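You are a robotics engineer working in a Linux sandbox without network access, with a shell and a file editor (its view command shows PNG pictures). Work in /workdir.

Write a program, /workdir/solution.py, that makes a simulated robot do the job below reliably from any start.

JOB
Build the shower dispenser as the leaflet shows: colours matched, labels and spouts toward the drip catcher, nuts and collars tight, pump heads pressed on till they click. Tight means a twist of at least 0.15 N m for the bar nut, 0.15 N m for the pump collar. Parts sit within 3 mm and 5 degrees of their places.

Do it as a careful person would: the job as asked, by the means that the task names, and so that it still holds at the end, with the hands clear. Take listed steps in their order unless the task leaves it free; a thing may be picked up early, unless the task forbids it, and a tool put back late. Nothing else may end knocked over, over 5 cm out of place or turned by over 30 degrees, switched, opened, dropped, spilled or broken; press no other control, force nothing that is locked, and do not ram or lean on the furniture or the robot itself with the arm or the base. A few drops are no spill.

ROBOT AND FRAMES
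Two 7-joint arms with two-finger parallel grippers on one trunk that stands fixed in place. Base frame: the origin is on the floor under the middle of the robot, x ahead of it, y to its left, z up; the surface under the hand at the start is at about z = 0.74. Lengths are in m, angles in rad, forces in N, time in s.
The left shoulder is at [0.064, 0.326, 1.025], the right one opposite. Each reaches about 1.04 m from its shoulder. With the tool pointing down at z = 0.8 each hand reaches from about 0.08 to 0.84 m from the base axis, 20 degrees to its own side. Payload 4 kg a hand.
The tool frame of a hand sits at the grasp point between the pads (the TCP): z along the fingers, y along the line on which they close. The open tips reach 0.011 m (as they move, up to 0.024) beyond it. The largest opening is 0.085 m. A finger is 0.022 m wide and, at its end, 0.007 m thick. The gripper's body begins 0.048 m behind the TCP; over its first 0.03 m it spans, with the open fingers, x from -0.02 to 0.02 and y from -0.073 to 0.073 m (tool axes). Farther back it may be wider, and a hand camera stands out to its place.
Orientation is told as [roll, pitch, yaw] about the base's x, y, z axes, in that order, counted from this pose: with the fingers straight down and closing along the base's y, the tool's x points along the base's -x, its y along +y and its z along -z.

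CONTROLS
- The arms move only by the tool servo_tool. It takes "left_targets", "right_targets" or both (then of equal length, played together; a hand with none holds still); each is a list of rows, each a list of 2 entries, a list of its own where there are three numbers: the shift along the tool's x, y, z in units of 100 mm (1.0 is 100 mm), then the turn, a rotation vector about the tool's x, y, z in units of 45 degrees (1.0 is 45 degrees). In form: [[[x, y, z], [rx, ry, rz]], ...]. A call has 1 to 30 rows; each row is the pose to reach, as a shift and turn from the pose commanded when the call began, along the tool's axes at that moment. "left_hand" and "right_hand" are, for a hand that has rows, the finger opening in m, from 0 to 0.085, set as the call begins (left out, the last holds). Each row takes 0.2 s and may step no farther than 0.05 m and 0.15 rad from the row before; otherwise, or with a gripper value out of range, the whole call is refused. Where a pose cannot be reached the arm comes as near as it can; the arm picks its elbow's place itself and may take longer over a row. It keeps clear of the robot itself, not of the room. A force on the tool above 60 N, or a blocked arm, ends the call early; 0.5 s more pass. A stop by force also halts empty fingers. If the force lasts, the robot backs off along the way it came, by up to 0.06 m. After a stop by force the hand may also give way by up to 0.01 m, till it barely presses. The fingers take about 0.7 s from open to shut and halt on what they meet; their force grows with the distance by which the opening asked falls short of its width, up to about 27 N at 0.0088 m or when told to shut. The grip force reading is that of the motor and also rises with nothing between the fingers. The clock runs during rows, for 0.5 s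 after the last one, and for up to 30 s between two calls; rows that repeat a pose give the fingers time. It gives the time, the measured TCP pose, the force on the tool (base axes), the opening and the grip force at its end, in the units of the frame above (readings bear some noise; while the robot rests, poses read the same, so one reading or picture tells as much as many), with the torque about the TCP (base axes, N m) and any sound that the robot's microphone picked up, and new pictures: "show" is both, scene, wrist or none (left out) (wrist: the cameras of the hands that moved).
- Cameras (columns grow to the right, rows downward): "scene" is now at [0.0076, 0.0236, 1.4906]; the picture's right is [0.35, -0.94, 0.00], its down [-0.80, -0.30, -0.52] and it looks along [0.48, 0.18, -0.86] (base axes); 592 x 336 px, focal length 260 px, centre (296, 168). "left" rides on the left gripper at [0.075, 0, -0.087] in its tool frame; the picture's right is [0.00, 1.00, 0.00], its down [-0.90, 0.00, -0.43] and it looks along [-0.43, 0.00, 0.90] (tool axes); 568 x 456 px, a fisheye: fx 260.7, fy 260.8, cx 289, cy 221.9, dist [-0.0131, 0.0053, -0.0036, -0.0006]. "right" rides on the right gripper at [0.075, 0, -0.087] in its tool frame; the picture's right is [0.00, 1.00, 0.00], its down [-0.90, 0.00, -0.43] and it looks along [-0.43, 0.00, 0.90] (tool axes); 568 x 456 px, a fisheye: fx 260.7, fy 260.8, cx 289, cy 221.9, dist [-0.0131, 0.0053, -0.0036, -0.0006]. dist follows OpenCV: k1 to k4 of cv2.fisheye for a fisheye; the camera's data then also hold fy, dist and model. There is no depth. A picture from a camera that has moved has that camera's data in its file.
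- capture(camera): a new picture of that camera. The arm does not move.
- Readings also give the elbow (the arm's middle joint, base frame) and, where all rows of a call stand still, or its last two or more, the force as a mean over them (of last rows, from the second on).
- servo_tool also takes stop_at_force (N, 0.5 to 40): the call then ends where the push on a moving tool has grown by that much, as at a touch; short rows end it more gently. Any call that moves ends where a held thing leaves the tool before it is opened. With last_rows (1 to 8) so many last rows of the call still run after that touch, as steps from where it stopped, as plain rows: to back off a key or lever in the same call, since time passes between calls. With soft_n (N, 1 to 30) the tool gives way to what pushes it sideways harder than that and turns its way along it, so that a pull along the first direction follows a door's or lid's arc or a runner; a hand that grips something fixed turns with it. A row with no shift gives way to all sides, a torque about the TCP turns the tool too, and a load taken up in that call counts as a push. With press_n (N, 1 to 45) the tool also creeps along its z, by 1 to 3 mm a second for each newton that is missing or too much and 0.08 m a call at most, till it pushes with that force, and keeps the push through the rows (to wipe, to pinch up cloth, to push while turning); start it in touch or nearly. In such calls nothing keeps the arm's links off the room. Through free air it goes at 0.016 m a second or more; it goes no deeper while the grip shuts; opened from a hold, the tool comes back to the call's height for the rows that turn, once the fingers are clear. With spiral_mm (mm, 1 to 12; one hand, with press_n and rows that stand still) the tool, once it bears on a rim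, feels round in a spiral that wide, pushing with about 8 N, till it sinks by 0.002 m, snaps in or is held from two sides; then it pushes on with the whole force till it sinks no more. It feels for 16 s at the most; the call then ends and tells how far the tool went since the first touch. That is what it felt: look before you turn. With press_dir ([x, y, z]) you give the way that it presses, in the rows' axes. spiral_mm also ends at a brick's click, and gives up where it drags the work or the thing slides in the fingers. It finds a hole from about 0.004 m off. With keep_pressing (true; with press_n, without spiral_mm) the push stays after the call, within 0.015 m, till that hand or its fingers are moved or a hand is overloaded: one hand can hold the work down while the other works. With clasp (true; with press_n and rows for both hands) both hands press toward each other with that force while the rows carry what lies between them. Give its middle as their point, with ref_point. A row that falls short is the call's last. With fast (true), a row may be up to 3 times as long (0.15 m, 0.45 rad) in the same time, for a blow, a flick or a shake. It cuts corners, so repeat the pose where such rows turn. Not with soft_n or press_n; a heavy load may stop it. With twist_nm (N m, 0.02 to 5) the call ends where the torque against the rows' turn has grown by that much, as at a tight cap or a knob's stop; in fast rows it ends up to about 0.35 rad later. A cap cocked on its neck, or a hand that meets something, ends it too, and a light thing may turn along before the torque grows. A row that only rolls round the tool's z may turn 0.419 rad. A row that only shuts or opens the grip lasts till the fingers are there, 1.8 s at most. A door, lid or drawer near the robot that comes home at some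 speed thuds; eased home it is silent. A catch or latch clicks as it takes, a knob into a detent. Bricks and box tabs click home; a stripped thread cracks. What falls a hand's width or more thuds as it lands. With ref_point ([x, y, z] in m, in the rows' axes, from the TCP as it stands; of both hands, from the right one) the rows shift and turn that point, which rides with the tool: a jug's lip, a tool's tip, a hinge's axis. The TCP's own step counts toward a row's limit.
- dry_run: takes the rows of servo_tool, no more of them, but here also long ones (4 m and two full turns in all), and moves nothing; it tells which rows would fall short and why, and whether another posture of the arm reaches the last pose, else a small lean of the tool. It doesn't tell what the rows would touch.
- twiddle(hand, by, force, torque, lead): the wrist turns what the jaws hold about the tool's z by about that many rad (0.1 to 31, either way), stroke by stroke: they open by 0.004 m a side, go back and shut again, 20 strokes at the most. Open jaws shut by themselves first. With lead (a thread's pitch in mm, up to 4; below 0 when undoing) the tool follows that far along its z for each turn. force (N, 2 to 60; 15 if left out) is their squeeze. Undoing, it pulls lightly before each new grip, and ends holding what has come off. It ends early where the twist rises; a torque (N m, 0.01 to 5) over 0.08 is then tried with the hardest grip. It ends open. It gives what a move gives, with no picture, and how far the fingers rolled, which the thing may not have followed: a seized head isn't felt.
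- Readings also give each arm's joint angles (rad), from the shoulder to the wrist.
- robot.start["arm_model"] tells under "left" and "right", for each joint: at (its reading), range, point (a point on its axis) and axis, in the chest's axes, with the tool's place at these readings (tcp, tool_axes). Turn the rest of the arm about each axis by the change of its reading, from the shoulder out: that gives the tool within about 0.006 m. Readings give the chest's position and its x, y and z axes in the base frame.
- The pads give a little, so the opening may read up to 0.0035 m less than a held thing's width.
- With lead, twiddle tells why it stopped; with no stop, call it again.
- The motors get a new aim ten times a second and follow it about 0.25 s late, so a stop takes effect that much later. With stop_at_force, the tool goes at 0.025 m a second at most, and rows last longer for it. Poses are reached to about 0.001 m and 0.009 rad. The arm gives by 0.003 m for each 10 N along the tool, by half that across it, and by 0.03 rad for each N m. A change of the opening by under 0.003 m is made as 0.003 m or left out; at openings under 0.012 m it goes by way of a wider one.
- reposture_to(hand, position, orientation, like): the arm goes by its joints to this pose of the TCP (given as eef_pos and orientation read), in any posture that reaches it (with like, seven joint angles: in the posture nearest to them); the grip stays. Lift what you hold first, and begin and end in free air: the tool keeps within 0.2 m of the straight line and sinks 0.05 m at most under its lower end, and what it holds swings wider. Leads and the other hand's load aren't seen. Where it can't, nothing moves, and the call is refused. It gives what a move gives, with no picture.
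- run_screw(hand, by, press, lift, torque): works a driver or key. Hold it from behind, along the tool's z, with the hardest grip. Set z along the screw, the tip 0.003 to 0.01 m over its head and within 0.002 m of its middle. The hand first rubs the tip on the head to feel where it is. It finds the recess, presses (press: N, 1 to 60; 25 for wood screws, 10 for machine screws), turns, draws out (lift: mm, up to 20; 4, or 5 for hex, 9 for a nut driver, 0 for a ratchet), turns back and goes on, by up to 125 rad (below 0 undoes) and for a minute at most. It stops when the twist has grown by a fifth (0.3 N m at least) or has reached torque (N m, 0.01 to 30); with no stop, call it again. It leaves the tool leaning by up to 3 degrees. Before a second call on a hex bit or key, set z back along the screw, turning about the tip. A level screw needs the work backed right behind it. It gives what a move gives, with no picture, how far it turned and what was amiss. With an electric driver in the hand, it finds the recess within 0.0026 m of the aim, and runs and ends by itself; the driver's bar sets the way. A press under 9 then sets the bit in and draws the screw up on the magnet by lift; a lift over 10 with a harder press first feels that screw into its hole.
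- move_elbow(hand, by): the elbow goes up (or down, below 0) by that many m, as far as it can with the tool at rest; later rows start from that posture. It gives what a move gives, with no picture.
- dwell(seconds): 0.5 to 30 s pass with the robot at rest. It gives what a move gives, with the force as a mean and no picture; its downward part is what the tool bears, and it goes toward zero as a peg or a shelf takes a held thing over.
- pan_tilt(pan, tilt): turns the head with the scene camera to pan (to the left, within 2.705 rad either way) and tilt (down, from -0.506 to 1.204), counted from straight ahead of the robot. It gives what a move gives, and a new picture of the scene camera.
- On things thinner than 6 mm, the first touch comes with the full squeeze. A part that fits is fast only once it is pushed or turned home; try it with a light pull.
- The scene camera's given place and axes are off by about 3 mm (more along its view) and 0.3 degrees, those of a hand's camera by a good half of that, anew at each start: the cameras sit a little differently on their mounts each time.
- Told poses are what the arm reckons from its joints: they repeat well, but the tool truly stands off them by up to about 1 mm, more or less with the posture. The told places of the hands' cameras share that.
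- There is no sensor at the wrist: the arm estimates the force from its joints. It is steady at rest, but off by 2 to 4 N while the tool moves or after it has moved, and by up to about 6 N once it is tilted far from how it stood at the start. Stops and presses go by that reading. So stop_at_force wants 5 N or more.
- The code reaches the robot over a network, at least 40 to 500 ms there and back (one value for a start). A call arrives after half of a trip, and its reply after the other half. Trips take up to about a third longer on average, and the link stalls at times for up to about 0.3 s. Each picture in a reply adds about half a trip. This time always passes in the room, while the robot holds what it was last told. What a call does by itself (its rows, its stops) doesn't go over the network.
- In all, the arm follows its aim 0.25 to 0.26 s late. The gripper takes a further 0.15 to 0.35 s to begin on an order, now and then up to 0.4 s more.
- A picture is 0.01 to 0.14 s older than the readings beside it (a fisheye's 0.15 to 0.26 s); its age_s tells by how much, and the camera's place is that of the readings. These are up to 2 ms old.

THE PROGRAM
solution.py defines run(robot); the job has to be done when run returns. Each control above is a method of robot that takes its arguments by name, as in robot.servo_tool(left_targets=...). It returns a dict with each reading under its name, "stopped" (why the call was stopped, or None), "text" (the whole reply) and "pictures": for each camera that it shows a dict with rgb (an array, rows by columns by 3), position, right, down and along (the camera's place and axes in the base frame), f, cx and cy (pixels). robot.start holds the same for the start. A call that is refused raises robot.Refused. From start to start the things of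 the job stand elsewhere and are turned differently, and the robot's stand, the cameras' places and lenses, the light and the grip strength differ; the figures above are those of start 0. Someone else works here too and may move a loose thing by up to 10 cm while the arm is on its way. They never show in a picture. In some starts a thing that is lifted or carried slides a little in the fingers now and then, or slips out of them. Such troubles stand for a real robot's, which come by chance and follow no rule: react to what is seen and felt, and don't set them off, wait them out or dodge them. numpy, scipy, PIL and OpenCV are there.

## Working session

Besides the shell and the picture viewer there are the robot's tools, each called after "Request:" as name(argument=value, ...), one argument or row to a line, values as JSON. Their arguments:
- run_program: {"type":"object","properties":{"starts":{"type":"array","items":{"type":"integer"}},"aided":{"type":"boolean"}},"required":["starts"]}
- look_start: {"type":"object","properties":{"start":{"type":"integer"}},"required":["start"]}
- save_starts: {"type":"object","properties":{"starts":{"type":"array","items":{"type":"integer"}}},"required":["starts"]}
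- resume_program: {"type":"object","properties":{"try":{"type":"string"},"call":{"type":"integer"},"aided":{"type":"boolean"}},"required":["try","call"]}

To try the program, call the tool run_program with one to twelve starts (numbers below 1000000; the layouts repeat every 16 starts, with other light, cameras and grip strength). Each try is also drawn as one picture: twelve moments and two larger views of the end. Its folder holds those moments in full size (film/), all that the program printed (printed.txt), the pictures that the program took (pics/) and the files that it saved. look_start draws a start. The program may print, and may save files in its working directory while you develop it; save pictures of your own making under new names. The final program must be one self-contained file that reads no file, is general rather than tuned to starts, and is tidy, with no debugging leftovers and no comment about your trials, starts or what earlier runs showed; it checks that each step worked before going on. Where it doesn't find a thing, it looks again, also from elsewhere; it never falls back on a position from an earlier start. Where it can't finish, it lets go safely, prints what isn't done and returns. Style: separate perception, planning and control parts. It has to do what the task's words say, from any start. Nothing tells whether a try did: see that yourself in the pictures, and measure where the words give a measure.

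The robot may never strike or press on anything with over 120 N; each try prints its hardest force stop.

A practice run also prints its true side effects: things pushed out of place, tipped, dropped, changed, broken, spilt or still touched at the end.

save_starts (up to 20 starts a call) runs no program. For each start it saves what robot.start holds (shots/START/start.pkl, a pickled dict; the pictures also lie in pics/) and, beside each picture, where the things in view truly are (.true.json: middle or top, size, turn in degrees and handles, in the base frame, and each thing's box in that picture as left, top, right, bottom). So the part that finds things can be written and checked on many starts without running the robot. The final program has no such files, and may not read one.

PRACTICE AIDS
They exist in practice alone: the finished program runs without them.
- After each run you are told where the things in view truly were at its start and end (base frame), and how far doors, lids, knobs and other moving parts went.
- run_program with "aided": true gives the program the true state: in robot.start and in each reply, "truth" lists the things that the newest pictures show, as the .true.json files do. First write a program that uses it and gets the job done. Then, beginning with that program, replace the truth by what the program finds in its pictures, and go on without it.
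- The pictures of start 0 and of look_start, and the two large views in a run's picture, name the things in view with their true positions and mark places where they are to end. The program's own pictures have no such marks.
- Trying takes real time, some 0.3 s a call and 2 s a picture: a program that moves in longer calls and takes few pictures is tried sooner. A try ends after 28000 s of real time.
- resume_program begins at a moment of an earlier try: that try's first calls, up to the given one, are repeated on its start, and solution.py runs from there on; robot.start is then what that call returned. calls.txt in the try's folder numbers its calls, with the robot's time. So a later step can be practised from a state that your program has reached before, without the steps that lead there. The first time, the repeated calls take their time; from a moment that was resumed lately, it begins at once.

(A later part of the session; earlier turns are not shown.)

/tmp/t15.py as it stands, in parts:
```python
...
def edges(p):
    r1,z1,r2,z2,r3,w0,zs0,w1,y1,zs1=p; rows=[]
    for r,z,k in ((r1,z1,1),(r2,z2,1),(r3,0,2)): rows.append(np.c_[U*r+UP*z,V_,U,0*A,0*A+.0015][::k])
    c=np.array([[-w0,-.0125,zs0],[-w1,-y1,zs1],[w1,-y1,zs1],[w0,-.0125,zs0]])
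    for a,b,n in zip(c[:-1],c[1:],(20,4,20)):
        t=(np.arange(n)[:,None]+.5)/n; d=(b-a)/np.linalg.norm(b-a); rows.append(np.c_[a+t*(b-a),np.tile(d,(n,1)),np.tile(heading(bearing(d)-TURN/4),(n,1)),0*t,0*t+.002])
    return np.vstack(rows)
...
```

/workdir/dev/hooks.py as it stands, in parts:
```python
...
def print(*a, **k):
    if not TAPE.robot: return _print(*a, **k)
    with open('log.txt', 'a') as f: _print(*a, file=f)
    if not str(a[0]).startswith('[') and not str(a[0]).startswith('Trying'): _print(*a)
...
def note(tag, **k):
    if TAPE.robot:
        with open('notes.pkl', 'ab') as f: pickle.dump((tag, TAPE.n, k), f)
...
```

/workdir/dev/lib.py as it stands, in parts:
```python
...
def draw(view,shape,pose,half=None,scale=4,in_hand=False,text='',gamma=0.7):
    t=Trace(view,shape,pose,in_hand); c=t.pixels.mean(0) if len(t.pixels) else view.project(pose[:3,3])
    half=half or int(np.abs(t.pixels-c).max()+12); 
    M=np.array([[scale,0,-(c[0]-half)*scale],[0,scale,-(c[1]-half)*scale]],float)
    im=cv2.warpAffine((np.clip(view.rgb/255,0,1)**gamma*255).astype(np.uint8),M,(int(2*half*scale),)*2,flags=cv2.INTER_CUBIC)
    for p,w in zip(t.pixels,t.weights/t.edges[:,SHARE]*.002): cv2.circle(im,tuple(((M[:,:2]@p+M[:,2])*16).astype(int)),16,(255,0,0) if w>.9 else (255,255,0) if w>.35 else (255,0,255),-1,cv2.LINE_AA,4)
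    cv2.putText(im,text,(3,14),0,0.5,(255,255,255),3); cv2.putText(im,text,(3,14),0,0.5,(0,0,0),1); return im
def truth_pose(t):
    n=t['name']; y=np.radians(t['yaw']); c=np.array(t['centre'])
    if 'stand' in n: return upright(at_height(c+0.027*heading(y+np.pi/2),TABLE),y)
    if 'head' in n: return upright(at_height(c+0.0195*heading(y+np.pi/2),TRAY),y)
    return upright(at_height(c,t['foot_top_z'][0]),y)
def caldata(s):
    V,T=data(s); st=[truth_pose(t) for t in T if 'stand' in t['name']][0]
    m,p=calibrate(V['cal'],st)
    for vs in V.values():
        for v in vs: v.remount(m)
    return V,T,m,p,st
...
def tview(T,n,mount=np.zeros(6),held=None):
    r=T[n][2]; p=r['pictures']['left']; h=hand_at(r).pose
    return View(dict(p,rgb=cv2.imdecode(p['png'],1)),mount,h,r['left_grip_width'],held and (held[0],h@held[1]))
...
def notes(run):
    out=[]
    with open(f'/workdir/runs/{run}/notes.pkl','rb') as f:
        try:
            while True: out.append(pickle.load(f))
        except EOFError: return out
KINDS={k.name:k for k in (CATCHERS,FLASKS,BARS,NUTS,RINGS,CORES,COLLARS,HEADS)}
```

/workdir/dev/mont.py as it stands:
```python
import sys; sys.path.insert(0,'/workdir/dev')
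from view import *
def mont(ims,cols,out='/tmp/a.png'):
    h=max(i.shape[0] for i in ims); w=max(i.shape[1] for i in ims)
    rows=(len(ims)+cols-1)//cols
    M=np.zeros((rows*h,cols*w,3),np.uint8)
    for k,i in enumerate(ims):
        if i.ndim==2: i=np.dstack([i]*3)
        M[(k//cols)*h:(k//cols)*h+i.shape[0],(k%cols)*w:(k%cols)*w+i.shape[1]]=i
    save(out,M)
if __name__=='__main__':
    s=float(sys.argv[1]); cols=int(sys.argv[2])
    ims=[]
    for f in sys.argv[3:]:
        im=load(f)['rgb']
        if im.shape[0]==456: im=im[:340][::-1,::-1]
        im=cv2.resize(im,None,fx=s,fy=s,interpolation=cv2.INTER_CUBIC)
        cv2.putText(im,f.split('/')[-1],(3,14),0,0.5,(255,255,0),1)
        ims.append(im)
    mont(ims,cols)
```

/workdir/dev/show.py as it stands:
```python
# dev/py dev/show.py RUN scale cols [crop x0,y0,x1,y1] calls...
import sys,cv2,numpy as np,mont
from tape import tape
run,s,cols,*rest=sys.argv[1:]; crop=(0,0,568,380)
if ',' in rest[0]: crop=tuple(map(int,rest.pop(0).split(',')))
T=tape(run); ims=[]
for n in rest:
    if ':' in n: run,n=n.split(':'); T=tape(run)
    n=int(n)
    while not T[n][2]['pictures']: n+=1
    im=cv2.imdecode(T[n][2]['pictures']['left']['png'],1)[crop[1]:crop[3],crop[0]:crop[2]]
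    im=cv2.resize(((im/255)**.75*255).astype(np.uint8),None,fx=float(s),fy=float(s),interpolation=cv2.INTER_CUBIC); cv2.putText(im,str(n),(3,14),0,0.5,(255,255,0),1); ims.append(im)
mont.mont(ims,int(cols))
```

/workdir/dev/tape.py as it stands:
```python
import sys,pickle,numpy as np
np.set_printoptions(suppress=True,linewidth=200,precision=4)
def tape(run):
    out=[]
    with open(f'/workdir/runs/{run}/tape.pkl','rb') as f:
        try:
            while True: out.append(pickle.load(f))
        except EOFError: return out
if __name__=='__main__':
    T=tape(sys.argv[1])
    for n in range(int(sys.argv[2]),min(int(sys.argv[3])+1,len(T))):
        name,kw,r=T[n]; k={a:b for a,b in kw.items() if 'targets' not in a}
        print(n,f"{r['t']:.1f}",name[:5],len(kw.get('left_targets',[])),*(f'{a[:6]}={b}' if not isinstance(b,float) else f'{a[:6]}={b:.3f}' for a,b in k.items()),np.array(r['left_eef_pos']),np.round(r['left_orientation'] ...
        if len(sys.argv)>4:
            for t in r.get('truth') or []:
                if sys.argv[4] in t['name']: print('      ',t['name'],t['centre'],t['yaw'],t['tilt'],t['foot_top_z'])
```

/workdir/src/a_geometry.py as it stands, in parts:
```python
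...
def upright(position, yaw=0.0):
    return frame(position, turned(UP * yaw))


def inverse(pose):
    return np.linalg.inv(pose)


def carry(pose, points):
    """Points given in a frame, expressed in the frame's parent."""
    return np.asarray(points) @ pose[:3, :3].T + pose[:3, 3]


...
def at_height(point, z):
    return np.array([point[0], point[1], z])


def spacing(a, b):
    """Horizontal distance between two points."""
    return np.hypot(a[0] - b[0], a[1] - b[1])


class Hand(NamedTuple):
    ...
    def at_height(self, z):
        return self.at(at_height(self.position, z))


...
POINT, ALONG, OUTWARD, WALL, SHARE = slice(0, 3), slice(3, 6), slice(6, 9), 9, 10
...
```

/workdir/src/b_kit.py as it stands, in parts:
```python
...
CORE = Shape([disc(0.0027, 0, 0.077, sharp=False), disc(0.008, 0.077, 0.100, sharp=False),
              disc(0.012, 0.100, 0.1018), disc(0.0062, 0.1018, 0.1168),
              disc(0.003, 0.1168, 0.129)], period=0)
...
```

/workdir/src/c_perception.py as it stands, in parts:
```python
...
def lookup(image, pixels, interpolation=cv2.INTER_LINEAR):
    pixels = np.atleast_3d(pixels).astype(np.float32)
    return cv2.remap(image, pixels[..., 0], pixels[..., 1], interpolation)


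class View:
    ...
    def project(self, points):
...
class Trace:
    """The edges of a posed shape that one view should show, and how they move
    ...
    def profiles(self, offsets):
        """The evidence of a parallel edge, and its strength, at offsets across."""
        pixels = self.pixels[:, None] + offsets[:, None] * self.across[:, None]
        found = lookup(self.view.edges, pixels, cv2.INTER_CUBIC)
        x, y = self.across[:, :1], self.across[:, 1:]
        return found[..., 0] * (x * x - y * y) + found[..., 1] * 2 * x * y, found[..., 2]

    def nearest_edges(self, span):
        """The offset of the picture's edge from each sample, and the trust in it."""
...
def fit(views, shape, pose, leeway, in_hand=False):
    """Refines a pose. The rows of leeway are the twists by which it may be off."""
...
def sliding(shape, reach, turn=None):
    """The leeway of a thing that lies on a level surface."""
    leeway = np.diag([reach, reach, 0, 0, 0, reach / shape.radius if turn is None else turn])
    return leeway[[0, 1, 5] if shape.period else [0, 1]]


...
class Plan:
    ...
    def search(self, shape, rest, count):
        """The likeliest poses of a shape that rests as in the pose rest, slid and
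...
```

```bash
cd /workdir; sed -n '/STEP blue flask/,/STEP nut 0.122/p' runs/023_start49/log.txt | cut -c1-150; sed -n '/STEP pump core 0.0 /,/STEP collar 0.0 /p' runs/023_start49/log.txt | cut -c1-150;  dev/py dev/show.py 023_start48 2 3 150,100,420,330 217 218 273 276 023_start51:223 023_start49:274
```

```text
[86 273s] STEP blue flask 0.072 cpu 35
[92 294s]    at [0.5089 0.6259 0.744 ] yaw -88 tilt 0 free z 0.7433 score 0.78
[95 302s]    picked w 0.0501 yaw-mid -2.13 pitch 0.00 dev [0.  0.3 0.3]
[100 316s]    in hand 0.65 seen 0.72 foot [-0.7 -0.9  6.2] [ 0.1 -0.8 -0. ]
[100 316s]    seat [0.5272 0.267  0.752 ] guide [-0.2 -0.1] score 0.97 stand yaw -22.8
[103 321s]    inserted left 0.1 dev [0.  0.2 0.1] F [-2.9  1.9  4.5] pitch 0.01
[106 327s]    measured [0.4 0.2 0.2] [ 0.   0.  -0.2] score 0.80 seen 0.89
[106 327s]    sits True [0.4 0.3 0.2] [ 0.   0.  -0.1]
[106 327s] STEP bar 0 cpu 38
[110 341s]    at [0.3439 0.62   0.756 ] yaw 92 tilt 0 free z 0.7561 score 0.92
[113 347s]    picked w 0.0441 yaw-mid 0.81 pitch 0.00 dev [ 0.1 -0.  -0.3]
[114 349s]    ~ servo_tool None stopped in row 4 (left hand): the held thing left the tool; the commanded pose is now the measured one
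Trying again: the bar slipped out of the fingers.
[114 349s] STEP bar 0 cpu 39
[118 355s]    not sighted bar 0.12 0.92
[121 362s]    not sighted bar 0.03 0.92
[121 362s]    found bar  [0.3487 0.6198 0.7549] 92 0 0.92
[125 377s]    at [0.3488 0.62   0.756 ] yaw 92 tilt 0 free z 0.7558 score 0.93
[128 382s]    picked w 0.0441 yaw-mid 0.81 pitch -0.00 dev [-0.1 -0.1 -0.1]
[131 391s]    in hand 0.77 seen 0.58 foot [-1.7 -0.7  0.6] [-0.  -0.3 -0. ]
[131 391s]    seat [0.4579 0.2962 0.849 ] guide [0. 0.] score 0.55 stand yaw -23.0
[135 413s]    ~spiral [0.0026, -0.0012, -0.0001]
[137 418s]    inserted left -1.4 dev [ 2.2 -1.4 -1.4] F [-0.1  1.1  1.6] pitch -0.00
[140 424s]    measured [ 3.2 -0.5 -0.6] [ 0.   0.6 -0.1] score 0.75 seen 0.89
[140 424s]    sits True [-0.2 -0.9 -0.6] [ 0.   0.6 -0.4]
[140 424s] STEP nut -0.122 cpu 46
[144 440s]    at [ 0.3279 -0.0964  0.744 ] yaw 0 tilt 0 free z 0.7440 score 0.90
[147 445s]    picked w 0.0231 yaw-mid -0.03 pitch 0.00 dev [-0.3  0.1  0.1]
[150 453s]    in hand 0.70 seen 0.74 foot [-0.1 -0.6 -0. ] [-0. -0. -0.]
[150 453s]    seat [0.3489 0.3434 0.863 ] guide [0.1 1.1] score 0.60 stand yaw -22.7
[154 466s]    ~ servo_tool None stopped in row 2 (left hand): it sank and bears again, or is held from two sides; the commanded pose is now the measur
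[154 466s]    ~spiral [-0.0002, 0.0001, -0.0003]
[155 466s]    inserted left -0.4 dev [-0.9 -0.2 -0.4] F [-1.5  0.4  0.8] pitch 0.01
[158 472s]    measured [-0.6  0.1 -0.8] [ 0.  0. -0.] score 0.85 seen 0.96
[158 472s]    sits True [-0.   0.2  5.2] [0.  0.  0.1]
[163 651s]    ~ twiddle None the twist at the wrist rose to the torque asked for
[163 651s]    screwed (37.804, True) [0.3486 0.3432 0.8827]
[165 654s]    measured [ 0.2 -0.4 -0.2] [0. 0. 0.] score 0.72 seen 0.94
[165 654s] STEP nut 0.122 cpu 51
[255 1041s] STEP pump core 0.0 cpu 73
[257 1050s]    at [0.5455 0.0026 0.748 ] yaw 90 tilt 0 free z 0.7493 score 0.60
[260 1056s]    picked w 0.0135 yaw-mid 0.07 pitch -0.00 dev [-0.6 -0.2 -0.2]
[265 1066s]    in hand 0.86 seen 0.49 foot [ 1.3 -1.7 -3.9] [ 0.2 -0.9  0. ]
[265 1066s]    seat [0.4618 0.2956 0.78  ] guide [-0.4  1. ] score 0.73 stand yaw -23.4
[270 1097s]    ~spiral [-0.0015, -0.0007, -0.0005]
[271 1098s]    inserted left 3.6 dev [-1.2 -0.6  3.6] F [ 1.1 -0.5  1. ] pitch 0.02
[274 1104s]    measured [-1.7 -1.6  2.9] [ 0.  0. -0.] score 0.59 seen 1.00
[274 1104s]    sits False [-1.1 -0.8  2.9] [ 0.   0.  -0.1]
Trying again: the pump core doesn't sit right.
[274 1104s] STEP pump core 0.0 cpu 78
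[279 1114s]    at [0.4589 0.2945 0.7814] yaw -23 tilt 0 free z 0.7814 score 0.63
[282 1120s]    picked w 0.0135 yaw-mid -0.06 pitch -0.00 dev [-0.2  0.3 -0.2]
[287 1128s]    in hand 0.83 seen 0.49 foot [ 0.1 -1.3 -2.8] [ 0.1 -1.2  0. ]
[287 1128s]    seat [0.4603 0.295  0.78  ] guide [-0.9 -0.2] score 0.73 stand yaw -23.3
[292 1158s]    ~spiral [0.0014, 0.0013, -0.0006]
[293 1160s]    inserted left 5.6 dev [1.8 2.  5.6] F [-0.4 -1.1  1.3] pitch 0.03
[296 1166s]    measured [-0.1  1.9  2.5] [0. 0. 0.] score 0.57 seen 1.00
[296 1166s]    sits True [-0.9  1.4  2.5] [ 0.   0.  -0.1]
[296 1166s] STEP pump core 0.072 cpu 81
[300 1176s]    at [ 0.5454 -0.0669  0.748 ] yaw 90 tilt 0 free z 0.7495 score 0.62
[303 1182s]    picked w 0.0132 yaw-mid -0.10 pitch -0.00 dev [ 0.4  0.  -0.1]
[308 1192s]    in hand 0.80 seen 0.52 foot [ 1.2 -1.2  3. ] [ 0.1 -0.6  0. ]
[308 1192s]    seat [0.5279 0.2669 0.78  ] guide [-0.2  0.8] score 0.72 stand yaw -23.3
[312 1206s]    inserted left 2.2 dev [ 0.5 -0.4  2.2] F [-2.1 -0.5 -0.5] pitch 0.01
[315 1212s]    measured [-1.  -0.3  2.3] [0. 0. 0.] score 0.58 seen 1.00
[315 1212s]    sits True [-0.7  0.3  2.3] [0. 0. 0.]
[315 1212s] STEP collar -0.072 cpu 84
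[321 1236s]    at [ 0.3927 -0.0323  0.744 ] yaw 0 tilt 0 free z 0.7447 score 0.72
[324 1242s]    picked w 0.0327 yaw-mid 0.56 pitch 0.00 dev [0.6 0.  0.4]
[328 1250s]    in hand 0.51 seen 0.83 foot [ 0.3 -1.  -1. ] [ 0.  -0.1  0. ]
[328 1250s]    seat [0.3972 0.3232 0.873 ] guide [2.4 0.6] score 0.62 stand yaw -23.1
[332 1275s]    ~spiral [-0.005, 0.0004, 0.0]
[333 1276s]    inserted left 0.5 dev [-5.1  1.   0.5] F [-0.4  1.3  0.1] pitch 0.01
[338 1285s]    measured [-2.3 -0.7  0.4] [0. 0. 0.] score 0.53 seen 0.83
[338 1285s]    sits True [ 0.3 -0.3  6.4] [0.  0.  0.1]
[343 1386s]    ~ twiddle None the twist at the wrist rose to the torque asked for
[343 1386s]    screwed (19.268, True) [0.3956 0.3238 0.8944]
[347 1391s]    measured [-0.2  0.3 -0.4] [0. 0. 0.] score 0.54 seen 0.84
[347 1391s] STEP collar 0.0 cpu 94
```

View /tmp/a.png

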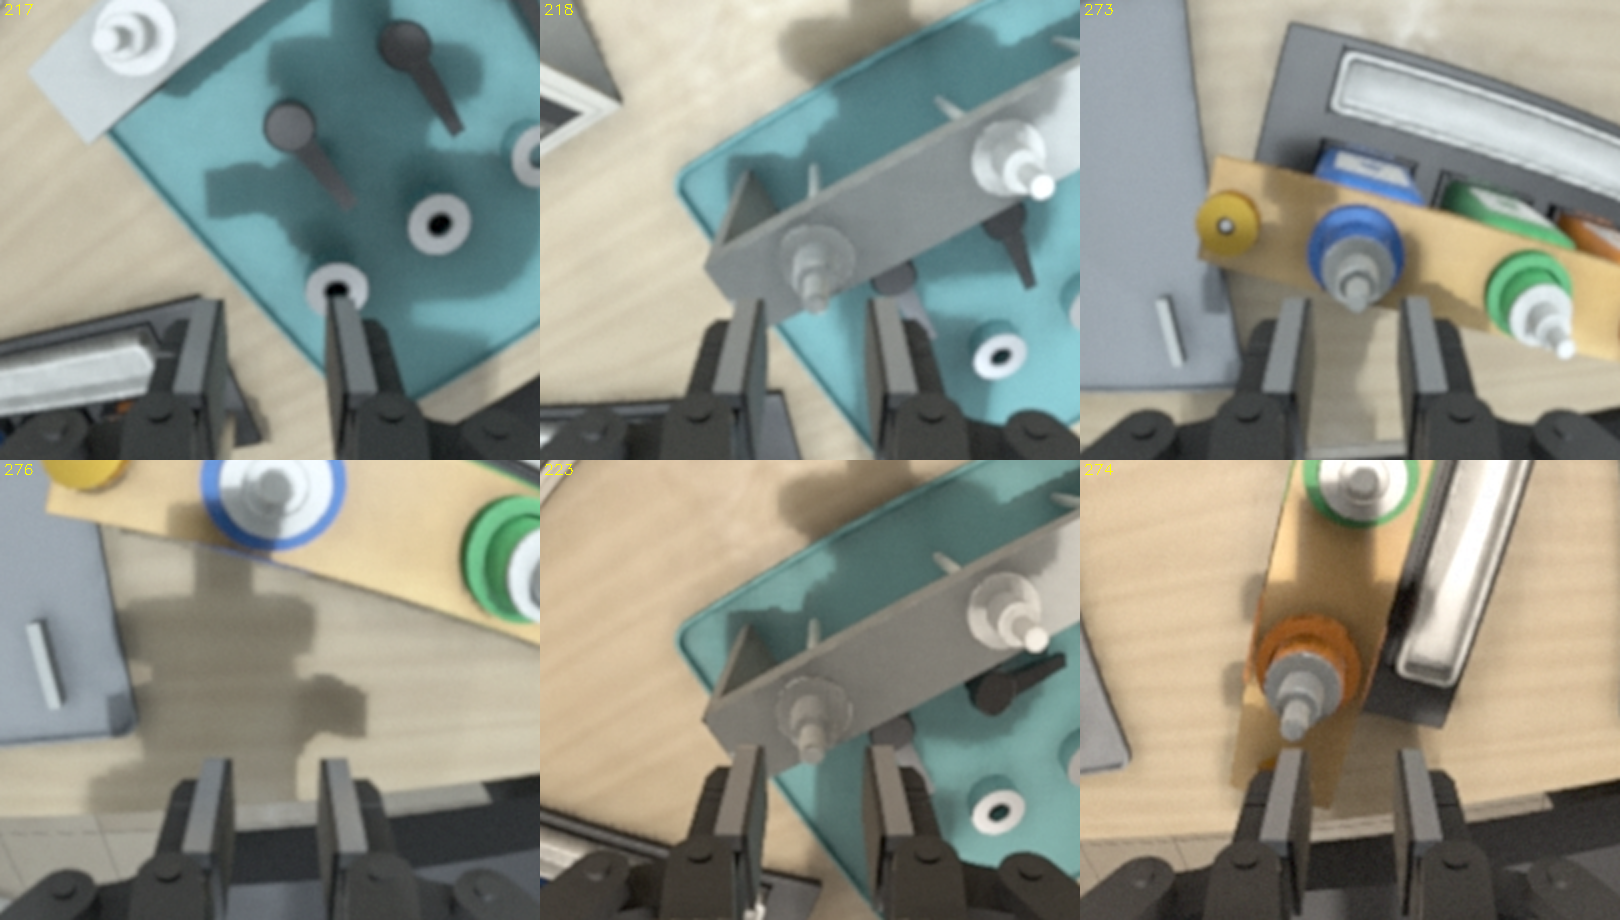

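```bash
cd /workdir; cat > /tmp/t22.py <<'E'
from lib import *
import mont
ims=[]
for run,calls in (('023_start48',(273,276,292,294)),('023_start49',(272,274,313,315))):
    T=tape(run); m=notes(run)[0][2]['mount']
    for n in calls:
        while not T[n][2]['pictures']: n+=1
        v=tview(T,n,m)
        ts=[t for t in T[n][2]['truth'] if 'core' in t['name']]
        t=min(ts,key=lambda t:spacing(t['centre'],v.hand_pose[:3,3])+spacing(t['centre'],v.eye)); 
        p=upright(at_height(t['centre'],0.780)); f=fit([v],CORE,p,sliding(CORE,.002))
        ims.append(draw(v,CORE,f.pose,half=36,scale=5,text=f"{n} {f.score:.2f} {t['foot_top_z']}",gamma=1.2))
mont.mont(ims,4)
E
dev/py /tmp/t22.py
```

```text
(no output)
```

View /tmp/a.png

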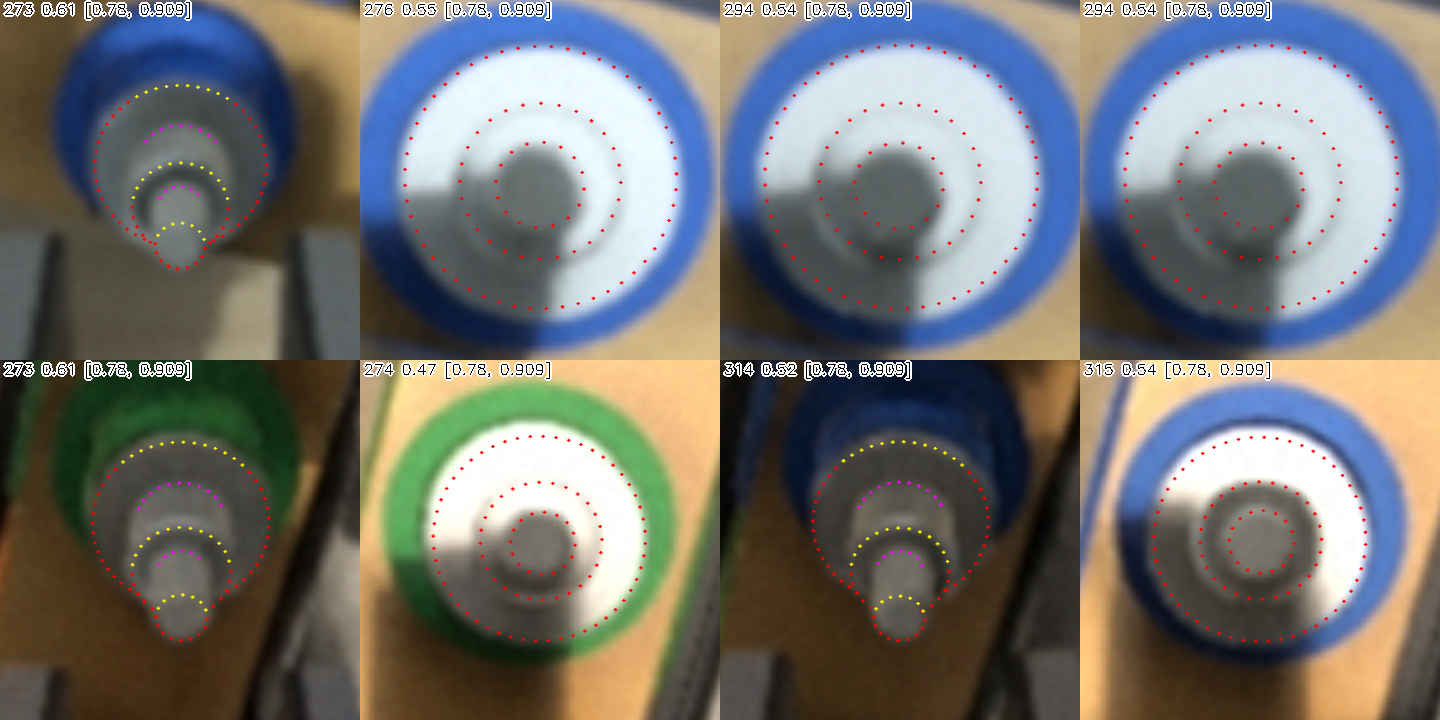

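```bash
cd /workdir; cat >> dev/hooks.py <<'E'
before_seated = seated
def seated(views, kind, pose):
    note('seated', kind=kind.name, pose=pose); return before_seated(views, kind, pose)
E
cat > /tmp/t23.py <<'E'
from lib import *
import re,collections
Z={'pump core':(0.780,),'collar':(0.873,0.867),'nut':(0.863,0.857),'ring':(0.857,),'pump head':(0.903,0.897)}
NM={'pump core':'core','collar':'collar','nut':'nut','ring':'ring','pump head':'head'}
res=collections.defaultdict(list)
for run in ('023_start48','023_start49','023_start51'):
    T=tape(run); m=notes(run)[0][2]['mount']; kind=None
    for l in open(f'/workdir/runs/{run}/log.txt'):
        g=re.search(r'STEP (?:orange |green |blue )?(.*?) -?\d',l)
        if g: kind=g[1]
        if 'measured' in l and kind in Z:
            n=int(l[1:].split()[0]); ns=[k for k in range(n,n-6,-1) if T[k][2]['pictures']][:2]
            vs=[tview(T,k,m) for k in ns]
            ts=[t for k in ns for t in T[k][2]['truth'] if NM[kind] in t['name']]
            if not ts: continue
            t=min(ts,key=lambda t:spacing(t['centre'],vs[1].hand_pose[:3,3]))
            if spacing(t['centre'],vs[1].hand_pose[:3,3])>.025: continue
            p=truth_pose(t); p[2,3]=min(Z[kind],key=lambda z:abs(z-t['foot_top_z'][0])); S=KINDS[kind].shape
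            p=fit(vs,S,p,sliding(S,.002)).pose
            for j,v in enumerate(vs):
                tr=Trace(v,S,p); off,trust=tr.nearest_edges(2.5)
                rate=np.sum((v.project(tr.points+1e-4*tr.edges[:,OUTWARD]@p[:3,:3].T)-tr.pixels)*tr.across,1)/1e-4
                ev=tr.profiles(np.array([-.5,0,.5]))[0].max(1)
                for e,o,r,w,q,wt in zip(tr.edges,off,rate,trust,ev,tr.weights/tr.edges[:,SHARE]*.002):
                    rad=round(np.hypot(*e[:2])*1000,1)
                    res[kind,round(e[2]*1000,1),rad if rad<19 and abs(e[:2]@e[3:5])<1e-4 else 99,'top' if j==0 else 'obl',round(wt,1)].append((o/r*1000,w,q))
for k in sorted(res):
    a=np.array(res[k])
    if len(a)>40: print(k,len(a),f'off {np.median(a[a[:,1]>.5,0]) if (a[:,1]>.5).any() else 0:.2f} trust {a[:,1].mean():.2f} ev {a[:,2].mean():.2f}')
E
dev/py /tmp/t23.py
```

```text
('collar', np.float64(0.0), np.float64(13.5), 'obl', np.float64(0.3)) 69 off 1.04 trust 0.19 ev -0.07
('collar', np.float64(0.0), np.float64(16.5), 'obl', np.float64(0.3)) 156 off 0.01 trust 0.81 ev 0.80
('collar', np.float64(18.0), np.float64(7.3), 'obl', np.float64(1.0)) 186 off 0.37 trust 0.56 ev 0.35
('collar', np.float64(18.0), np.float64(7.3), 'top', np.float64(1.0)) 186 off 0.12 trust 0.66 ev 0.56
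('collar', np.float64(18.0), np.float64(13.5), 'obl', np.float64(0.4)) 187 off 0.51 trust 0.34 ev 0.26
('collar', np.float64(18.0), np.float64(13.5), 'obl', np.float64(1.0)) 155 off 1.25 trust 0.15 ev 0.06
('collar', np.float64(18.0), np.float64(13.5), 'top', np.float64(0.4)) 342 off 0.93 trust 0.18 ev 0.11
('collar', np.float64(18.0), np.float64(16.5), 'obl', np.float64(0.4)) 180 off 0.14 trust 0.65 ev 0.64
('collar', np.float64(18.0), np.float64(16.5), 'obl', np.float64(1.0)) 252 off 0.09 trust 0.79 ev 0.77
('collar', np.float64(18.0), np.float64(16.5), 'top', np.float64(1.0)) 432 off 0.09 trust 0.82 ev 0.82
('nut', np.float64(3.0), np.float64(3.5), 'obl', np.float64(0.3)) 50 off 1.19 trust 0.29 ev 0.08
('nut', np.float64(3.0), np.float64(12.1), 'obl', np.float64(0.3)) 219 off -0.31 trust 0.52 ev 0.50
('nut', np.float64(13.0), np.float64(3.5), 'obl', np.float64(0.4)) 96 off 0.04 trust 0.79 ev 0.72
('nut', np.float64(13.0), np.float64(3.5), 'obl', np.float64(1.0)) 99 off -0.07 trust 0.79 ev 0.74
('nut', np.float64(13.0), np.float64(3.5), 'top', np.float64(0.4)) 68 off -0.06 trust 0.76 ev 0.71
('nut', np.float64(13.0), np.float64(3.5), 'top', np.float64(1.0)) 127 off -0.00 trust 0.82 ev 0.79
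('nut', np.float64(13.0), np.float64(12.1), 'obl', np.float64(0.4)) 286 off -0.05 trust 0.50 ev 0.46
('nut', np.float64(13.0), np.float64(12.1), 'obl', np.float64(1.0)) 385 off -0.18 trust 0.74 ev 0.72
('nut', np.float64(13.0), np.float64(12.1), 'top', np.float64(1.0)) 652 off -0.05 trust 0.74 ev 0.74
('pump core', np.float64(101.8), np.float64(6.2), 'obl', np.float64(0.3)) 124 off -0.05 trust 0.82 ev 0.80
('pump core', np.float64(101.8), np.float64(12.0), 'obl', np.float64(0.4)) 143 off 0.94 trust 0.87 ev 0.60
('pump core', np.float64(101.8), np.float64(12.0), 'obl', np.float64(1.0)) 392 off 0.66 trust 0.74 ev 0.62
('pump core', np.float64(101.8), np.float64(12.0), 'top', np.float64(1.0)) 624 off 0.51 trust 0.87 ev 0.62
('pump core', np.float64(116.8), np.float64(3.0), 'obl', np.float64(0.3)) 74 off 0.13 trust 0.86 ev 0.81
('pump core', np.float64(116.8), np.float64(6.2), 'obl', np.float64(0.4)) 154 off -0.20 trust 0.73 ev 0.64
('pump core', np.float64(116.8), np.float64(6.2), 'obl', np.float64(1.0)) 132 off 0.22 trust 0.46 ev 0.37
('pump core', np.float64(116.8), np.float64(6.2), 'top', np.float64(1.0)) 336 off 0.19 trust 0.60 ev 0.43
('pump core', np.float64(129.0), np.float64(3.0), 'obl', np.float64(0.4)) 89 off -0.75 trust 0.35 ev 0.14
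('pump core', np.float64(129.0), np.float64(3.0), 'obl', np.float64(1.0)) 103 off 0.12 trust 0.83 ev 0.81
('pump core', np.float64(129.0), np.float64(3.0), 'top', np.float64(1.0)) 192 off 0.02 trust 0.66 ev 0.55
('pump head', np.float64(12.5), np.float64(11.4), 'obl', np.float64(1.0)) 114 off 0.40 trust 0.65 ev 0.57
('pump head', np.float64(20.3), 99, 'top', np.float64(1.0)) 48 off 0.03 trust 0.59 ev 0.59
('pump head', np.float64(20.4), 99, 'top', np.float64(1.0)) 48 off 0.09 trust 0.64 ev 0.57
('pump head', np.float64(23.0), np.float64(12.1), 'obl', np.float64(0.4)) 107 off 0.39 trust 0.42 ev 0.39
('pump head', np.float64(23.0), np.float64(12.1), 'obl', np.float64(1.0)) 142 off 0.04 trust 0.85 ev 0.82
('pump head', np.float64(23.0), np.float64(12.1), 'top', np.float64(1.0)) 312 off 0.07 trust 0.89 ev 0.84
('ring', np.float64(0.0), np.float64(13.7), 'obl', np.float64(0.3)) 205 off -0.99 trust 0.20 ev 0.12
('ring', np.float64(0.0), np.float64(18.6), 'obl', np.float64(0.3)) 172 off -0.13 trust 0.83 ev 0.84
('ring', np.float64(8.0), np.float64(13.7), 'obl', np.float64(0.4)) 271 off 0.63 trust 0.45 ev 0.32
('ring', np.float64(8.0), np.float64(13.7), 'obl', np.float64(1.0)) 251 off -0.04 trust 0.61 ev 0.58
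('ring', np.float64(8.0), np.float64(13.7), 'top', np.float64(0.4)) 522 off 0.33 trust 0.84 ev 0.57
('ring', np.float64(8.0), np.float64(18.6), 'obl', np.float64(0.4)) 282 off 0.01 trust 0.68 ev 0.63
('ring', np.float64(8.0), np.float64(18.6), 'obl', np.float64(1.0)) 438 off -0.11 trust 0.79 ev 0.75
('ring', np.float64(8.0), np.float64(18.6), 'top', np.float64(1.0)) 720 off -0.17 trust 0.86 ev 0.86
```

```bash
cd /workdir; python3 dev/tape.py 023_start49 328 335 | cut -c1-200; python3 dev/tape.py 023_start49 131 137 | cut -c1-200; python3 dev/tape.py 023_start49 151 155 | cut -c1-200; for r in 48 49 51; do grep -A12 "STEP drip" runs/023_start$r/log.txt | grep -E "sits|insert"; done; sed -n '/STEP pump head/,$p' runs/023_start51/log.txt | cut -c1-130
```

```text
328 1249.9 servo 4 show=wrist [0.3967 0.3229 0.9613] [0. 3.] w 0.0321 F [-0.6  0.  -0.9]  
329 1251.7 servo 1 [0.3967 0.3218 0.9399] [0. 3.] w 0.0321 F [1.7 0.5 0.8]  
330 1255.7 servo 18 stop_a=6.000 [0.3977 0.3217 0.9064] [0. 3.] w 0.0321 F [-1.4 -1.3  0.7]  row 17 : the force on the tool changed by as muc
331 1257.1 servo 4 stop_a=6.000 [0.3977 0.3221 0.9064] [0. 3.] w 0.0321 F [-1.7 -1.4 -0.4]  row 3 : the force on the tool changed by as much
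332 1274.9 servo 2 press_=8 spiral=2.500 press_=[np.float64(-0.001280860033708548), np.float64(-0.00010965627894636668), np.float64(0.9999991736861961)] [0.3919 0.3228 0.8995] [0.01 3.  ] w 0.0321 F [
333 1276.2 servo 1 stop_a=6.000 [0.3921 0.3232 0.8997] [0.01 3.  ] w 0.0321 F [-0.4  1.3  0.1]  row 1 : the force on the tool changed by as much
334 1278.3 servo 5 left_h=0.041 [0.3921 0.3231 0.8997] [0.01 3.  ] w 0.0411 F [-1.   1.3 -1.1]  
335 1280.0 servo 4 show=wrist [0.3918 0.3235 0.9536] [0.02 3.  ] w 0.0411 F [-0.1 -0.8 -1.2]  
131 390.8 servo 5 show=wrist [0.4618 0.2957 0.9279] [0.   2.74] w 0.0441 F [ 0.9  0.1 -2.1]  
132 392.5 servo 1 [0.4586 0.2951 0.9084] [0.   2.74] w 0.0441 F [ 0.5  1.5 -1.3]  
133 394.6 servo 16 stop_a=6.000 [0.4591 0.2955 0.9023] [-0.    2.74] w 0.0441 F [ 0.6  1.6 -0.7]  row 6 : the force on the tool changed by as much
134 395.9 servo 13 stop_a=6.000 [0.4593 0.2952 0.9019] [0.   2.74] w 0.0441 F [ 0.9  0.9 -1.2]  row 3 : the force on the tool changed by as much
135 413.3 servo 2 press_=8 spiral=2.500 press_=[np.float64(-0.0024207571157030578), np.float64(9.104576178023058e-06), np.float64(0.9999970699217541)] [0.4624 0.2936 0.9005] [0.01 2.75] w 0.0441 F [0.
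136 415.0 servo 13 stop_a=6.000 [0.4627 0.2936 0.8991] [0.01 2.74] w 0.0441 F [-0.3  2.  -1.8]  row 4 : the force on the tool changed by as much
137 418.2 servo 12 stop_a=6.000 [0.4612 0.2935 0.8708] [-0.    2.74] w 0.0441 F [-0.1  1.1  1.6]  
151 454.7 servo 1 [0.3484 0.3423 0.8991] [-0.    2.74] w 0.0231 F [-0.4  1.3 -1.6]  
152 456.6 servo 6 stop_a=6.000 [0.3483 0.3423 0.8931] [-0.    2.74] w 0.0231 F [ 0.8  0.9 -1.5]  row 6 : the force on the tool changed by as much
153 457.9 servo 3 stop_a=6.000 [0.3485 0.3424 0.8933] [-0.    2.74] w 0.0231 F [ 1.4  0.9 -1.1]  row 3 : the force on the tool changed by as much
154 465.5 servo 2 press_=8 spiral=2.500 press_=[np.float64(-8.651897763509297e-05), np.float64(0.00014745862163828894), np.float64(0.9999999853852107)] [0.3476 0.3427 0.8882] [0.01 2.74] w 0.0231 F [-
155 466.5 servo 1 stop_a=6.000 [0.3476 0.3427 0.8882] [0.01 2.74] w 0.0231 F [-1.5  0.4  0.8]  
[42 144s]    inserted left 0.2 dev [-3.  -0.2  0.2] F [0.1 1.7 3.6] pitch 0.00
[45 150s]    sits True [0.2 1.9 2.4] [ 0.  -0.  -0.1]
[43 159s]    inserted left 0.0 dev [ 0.3 -0.2  0. ] F [0.7 1.4 3.5] pitch -0.01
[46 165s]    sits True [-0.1  0.9  1. ] [-0.   0.1  0.3]
[63 214s]    inserted left -0.0 dev [-0.4  0.4 -0. ] F [-2.1  2.6  1.7] pitch 0.00
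[42 157s]    inserted left -0.1 dev [-2.8  0.5 -0.1] F [-0.5 -0.3  5.1] pitch 0.00
[45 163s]    sits True [-0.6  1.4 -0.1] [-0.   0.6 -0.4]
[376 1611s] STEP pump head -0.072 cpu 105
[383 1634s]    at [ 0.4884 -0.0237  0.744 ] yaw -90 tilt 0 free z 0.7434 score 0.77
[386 1640s]    picked w 0.0248 yaw-mid -2.45 pitch -0.00 dev [0.1 0.4 0.1]
[392 1654s]    in hand 0.76 seen 0.53 foot [ 1.2 -0.9  0.8] [0.6 0.1 0.6]
[392 1654s]    seat [0.3792 0.1808 0.903 ] guide [1.1 0.5] score 0.46 stand yaw 43.4
[395 1659s]    inserted left 0.0 dev [0.4 0.2 0. ] F [ 0.6 -1.8  3.5] pitch 0.00
[400 1669s]    measured [-0.2 -2.   0.7] [0.  0.  0.4] score 0.77 seen 0.61
[400 1669s]    sits True [ 1.1 -1.5  6.7] [0.  0.  0.5]
[405 1679s]    ~ servo_tool snap None
[405 1679s]    pressed [ 0.1 -0.3  0.9] F [ 0.8 -1.  12.8]
[409 1686s]    measured [0.  0.2 0.7] [ 0.   0.  -0.4] score 0.74 seen 0.48
[409 1686s] STEP pump head 0.0 cpu 108
[416 1709s]    at [ 0.4889 -0.1533  0.744 ] yaw -90 tilt 1 free z 0.7439 score 0.74
[419 1715s]    picked w 0.0248 yaw-mid -2.29 pitch -0.02 dev [ 0.7 -0.1  0. ]
[425 1729s]    in hand 0.70 seen 0.54 foot [ 1.3 -0.   0.5] [-0.9  0.5 -0.9]
[425 1729s]    seat [0.4307 0.2295 0.903 ] guide [-0.1  0.4] score 0.52 stand yaw 43.4
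[428 1734s]    inserted left -0.4 dev [ 0.5  0.1 -0.4] F [ 2.  -0.9  4.6] pitch -0.01
[433 1744s]    measured [ 0.5 -0.4  1.1] [0.  0.  0.1] score 0.70 seen 0.62
[433 1744s]    sits True [0.3 0.  7.1] [0.  0.  0.2]
[438 1755s]    ~ servo_tool snap None
[438 1755s]    pressed [ 0.6 -0.2  0.9] F [ 0.5 -0.4 12.7]
[442 1762s]    measured [ 0.3 -0.2  0.4] [ 0.   0.  -0.3] score 0.75 seen 0.53
[442 1762s] STEP pump head 0.072 cpu 113
[450 1785s]    at [ 0.4805 -0.0745  0.746 ] yaw -14 tilt 17 free z 0.7451 score 0.73
[453 1790s]    picked w 0.0248 yaw-mid -1.68 pitch -0.39 dev [-0.4 -0.8  1.3]
[459 1806s]    in hand 0.72 seen 0.61 foot [ 1.9 -0.8 -0.4] [-0.5  4.1  1.2]
[459 1806s]    seat [0.4832 0.2795 0.903 ] guide [-0. -0.] score 0.42 stand yaw 43.4
[461 1810s]    inserted left -0.4 dev [ 0.5 -0.3 -0.4] F [-0.7  0.6  4.7] pitch -0.22
[466 1820s]    measured [-0.5  0.2 -0.7] [0.  0.  0.3] score 0.68 seen 0.62
[466 1820s]    sits True [0.  0.2 5.3] [0.  0.  0.4]
[471 1832s]    ~ servo_tool snap None
[471 1832s]    pressed [ 0.9 -0.1  1. ] F [-0.4  0.  11.8]
[475 1840s]    measured [ 0.4 -0.6 -0.1] [ 0.   0.  -0.7] score 0.72 seen 0.58
[476 1842s] END cpu 117
```

```bash
cd /workdir; cat > /tmp/t24.py <<'E'
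from lib import *
import mont
ims=[]
for s in (18,23):
    V,T,m,p,st=caldata(s)
    v=min(V['cal']+V['survey'],key=lambda v:spacing(v.eye,carry(p,(0,-0.063,0)))+.1*v.eye[2])
    print(carry(inverse(p),v.eye))
    for z in (0.012,0.0165):
        X,Y=np.meshgrid(np.arange(-.14,.14,.0002),np.arange(-.03,-.095,-.0002))
        im=lookup(v.rgb,v.project(carry(p,np.dstack([X,Y,np.full_like(X,z)]))),cv2.INTER_CUBIC)
        im=(np.clip(im/150,0,1)**.7*255).astype(np.uint8)
        for y in (-.063-.017,-.063+.017): im[int((-.03-y)/.0002),::12]=(255,0,0)
        for x in (-.1,.1): im[::12,int((x+.14)/.0002)]=(255,0,0)
        ims.append(im)
mont.mont(ims,1)
E
dev/py /tmp/t24.py
```

```text
[-0.0014  0.0014  0.2521]
[-0.0007 -0.0001  0.2519]
```

View /tmp/a.png

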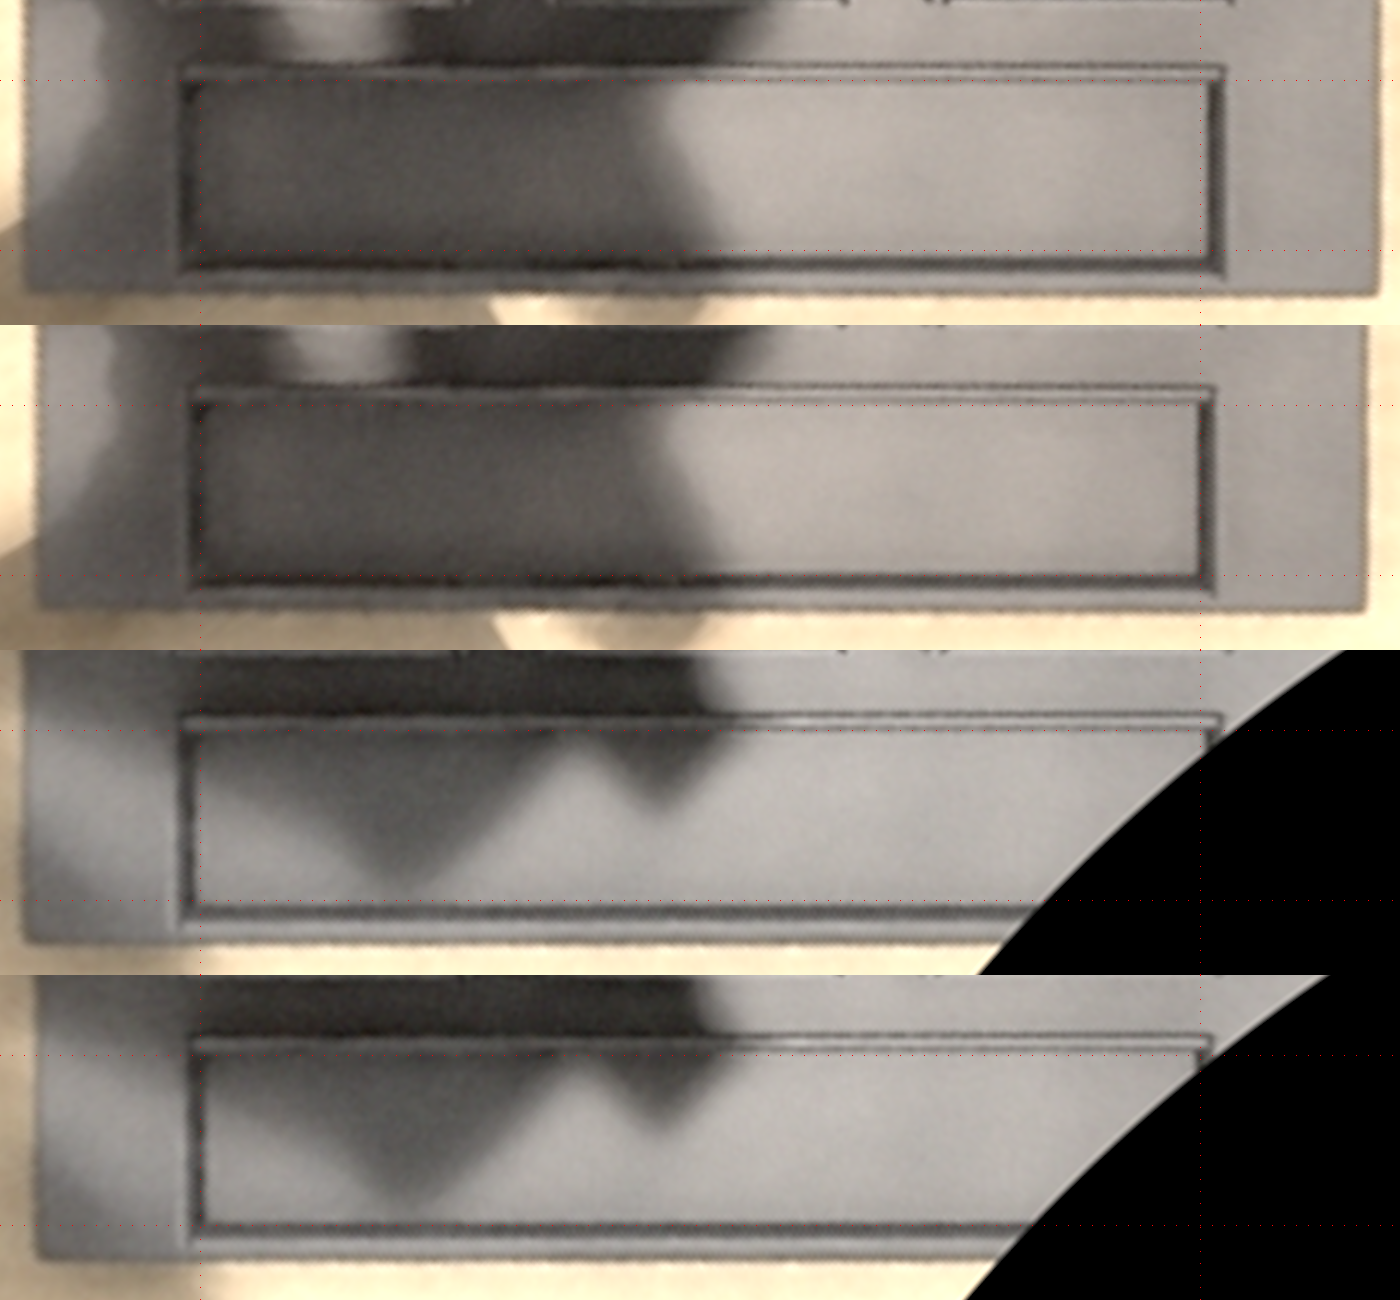

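```bash
cd /workdir; for r in 48 49 51; do grep -E "mount|seat " runs/023_start$r/log.txt | cut -c1-110 | head -8; done; python3 dev/tape.py 023_start48 35 42 | cut -c1-140;  grep -A8 "STEP drip" runs/023_start48/log.txt | cut -c1-150; dev/py dev/show.py 023_start48 1 2 35 37 023_start49:130 131
```

```text
[24 78s] mount [ 0.8 -1.8  0.4 -3.5 -0.2  2.2] stand [0.3948 0.2718 0.74  ] 69.4
[37 135s]    seat [0.4548 0.2491 0.752 ] guide [0. 0.] score 0.92 stand yaw 69.4
[60 190s]    seat [0.3693 0.2046 0.752 ] guide [ 0.2 -0.1] score 0.99 stand yaw 69.3
[79 239s]    seat [0.3951 0.2717 0.752 ] guide [-0.1 -0. ] score 0.99 stand yaw 69.3
[97 288s]    seat [0.4205 0.3391 0.752 ] guide [0.5 0. ] score 1.00 stand yaw 69.4
[112 325s]    seat [0.3951 0.272  0.849 ] guide [0. 0.] score 0.58 stand yaw 69.4
[128 367s]    seat [0.3511 0.1584 0.863 ] guide [0.5 1.1] score 0.71 stand yaw 69.1
[151 586s]    seat [0.439  0.3853 0.863 ] guide [-0.2 -1.1] score 0.49 stand yaw 69.2
[27 96s] mount [ 1.2  0.8 -1.3 -0.1  2.9  0.2] stand [0.4605 0.2951 0.74  ] -22.8
[40 154s]    seat [0.4356 0.2364 0.752 ] guide [0. 0.] score 0.93 stand yaw -22.8
[60 208s]    seat [0.3947 0.3233 0.752 ] guide [ 0.3 -0.2] score 0.98 stand yaw -22.9
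[80 262s]    seat [0.4608 0.2951 0.752 ] guide [ 0.2 -0.2] score 0.98 stand yaw -22.9
[100 316s]    seat [0.5272 0.267  0.752 ] guide [-0.2 -0.1] score 0.97 stand yaw -22.8
[131 391s]    seat [0.4579 0.2962 0.849 ] guide [0. 0.] score 0.55 stand yaw -23.0
[150 453s]    seat [0.3489 0.3434 0.863 ] guide [0.1 1.1] score 0.60 stand yaw -22.7
[175 682s]    seat [0.5725 0.247  0.863 ] guide [-0.4 -0.6] score 0.64 stand yaw -22.9
[24 86s] mount [ 0.9  0.7 -2.2 -5.   1.5  4.1] stand [0.4311 0.2293 0.74  ] 43.8
[37 143s]    seat [0.4756 0.183  0.752 ] guide [-0. -0.] score 0.93 stand yaw 43.8
[61 209s]    seat [0.3792 0.1793 0.752 ] guide [0.3 0.1] score 0.98 stand yaw 43.6
[81 266s]    seat [0.4305 0.2294 0.752 ] guide [0.1 0.1] score 0.97 stand yaw 43.9
[101 326s]    seat [0.4832 0.279  0.752 ] guide [-0.1 -0.1] score 0.99 stand yaw 43.7
[117 364s]    seat [0.4317 0.2296 0.849 ] guide [0. 0.] score 0.57 stand yaw 43.7
[132 406s]    seat [0.3435 0.1452 0.863 ] guide [0.8 0.3] score 0.62 stand yaw 43.7
[156 634s]    seat [0.5204 0.3135 0.863 ] guide [-0.2 -0.5] score 0.63 stand yaw 43.2
35 128.2 servo 3 [0.4699 0.2883 0.923 ] [ 0.   -1.93] w 0.034 F [ 0.8  0.3 -1.5]  
36 134.2 servo 27 stop_a=6.000 [0.4689 0.2876 0.8171] [ 0.   -1.93] w 0.034 F [ 2.4  0.3 -2.8]  
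37 135.4 servo 3 show=wrist [0.4691 0.2875 0.8174] [ 0.   -1.93] w 0.034 F [ 2.4  0.4 -2.9]  
38 136.4 servo 1 [0.469  0.2878 0.7972] [ 0.   -1.93] w 0.034 F [ 1.9  0.5 -0.3]  
39 138.1 servo 6 stop_a=6.000 [0.4705 0.2877 0.7904] [ 0.   -1.93] w 0.034 F [-0.5 -0.3  0.4]  row 5 : the force on the tool changed by as m
40 139.3 servo 4 stop_a=6.000 [0.4698 0.2879 0.7906] [ 0.   -1.93] w 0.034 F [ 1.1  0.7 -0.8]  row 3 : the force on the tool changed by as m
41 143.4 servo 2 press_=8 spiral=2.500 press_=[np.float64(-0.0029999942023975143), np.float64(2.168404344971009e-19), np.float64(0.999995500
42 144.3 servo 1 stop_a=6.000 [0.4665 0.2878 0.7847] [ 0.   -1.93] w 0.034 F [0.1 1.7 3.6]  
[24 78s] STEP drip catcher 0 cpu 30
[29 116s]    at [0.4168 0.5685 0.744 ] yaw 90 tilt 0 free z 0.7441 score 0.93
[32 121s]    picked w 0.0340 yaw-mid 0.91 pitch 0.00 dev [-0.4 -0.4  0.3]
[37 135s]    seat [0.4548 0.2491 0.752 ] guide [0. 0.] score 0.92 stand yaw 69.4
[41 143s]    ~ servo_tool None stopped in row 2 (left hand): it sank and bears again, or is held from two sides; the commanded pose is now the measure
[41 143s]    ~spiral [-0.0034, -0.0002, -0.0058]
[42 144s]    inserted left 0.2 dev [-3.  -0.2  0.2] F [0.1 1.7 3.6] pitch 0.00
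[45 150s]    measured [-0.   2.   2.4] [ 0.  -0.  -0.1] score 0.98 seen 0.96
[45 150s]    sits True [0.2 1.9 2.4] [ 0.  -0.  -0.1]
```

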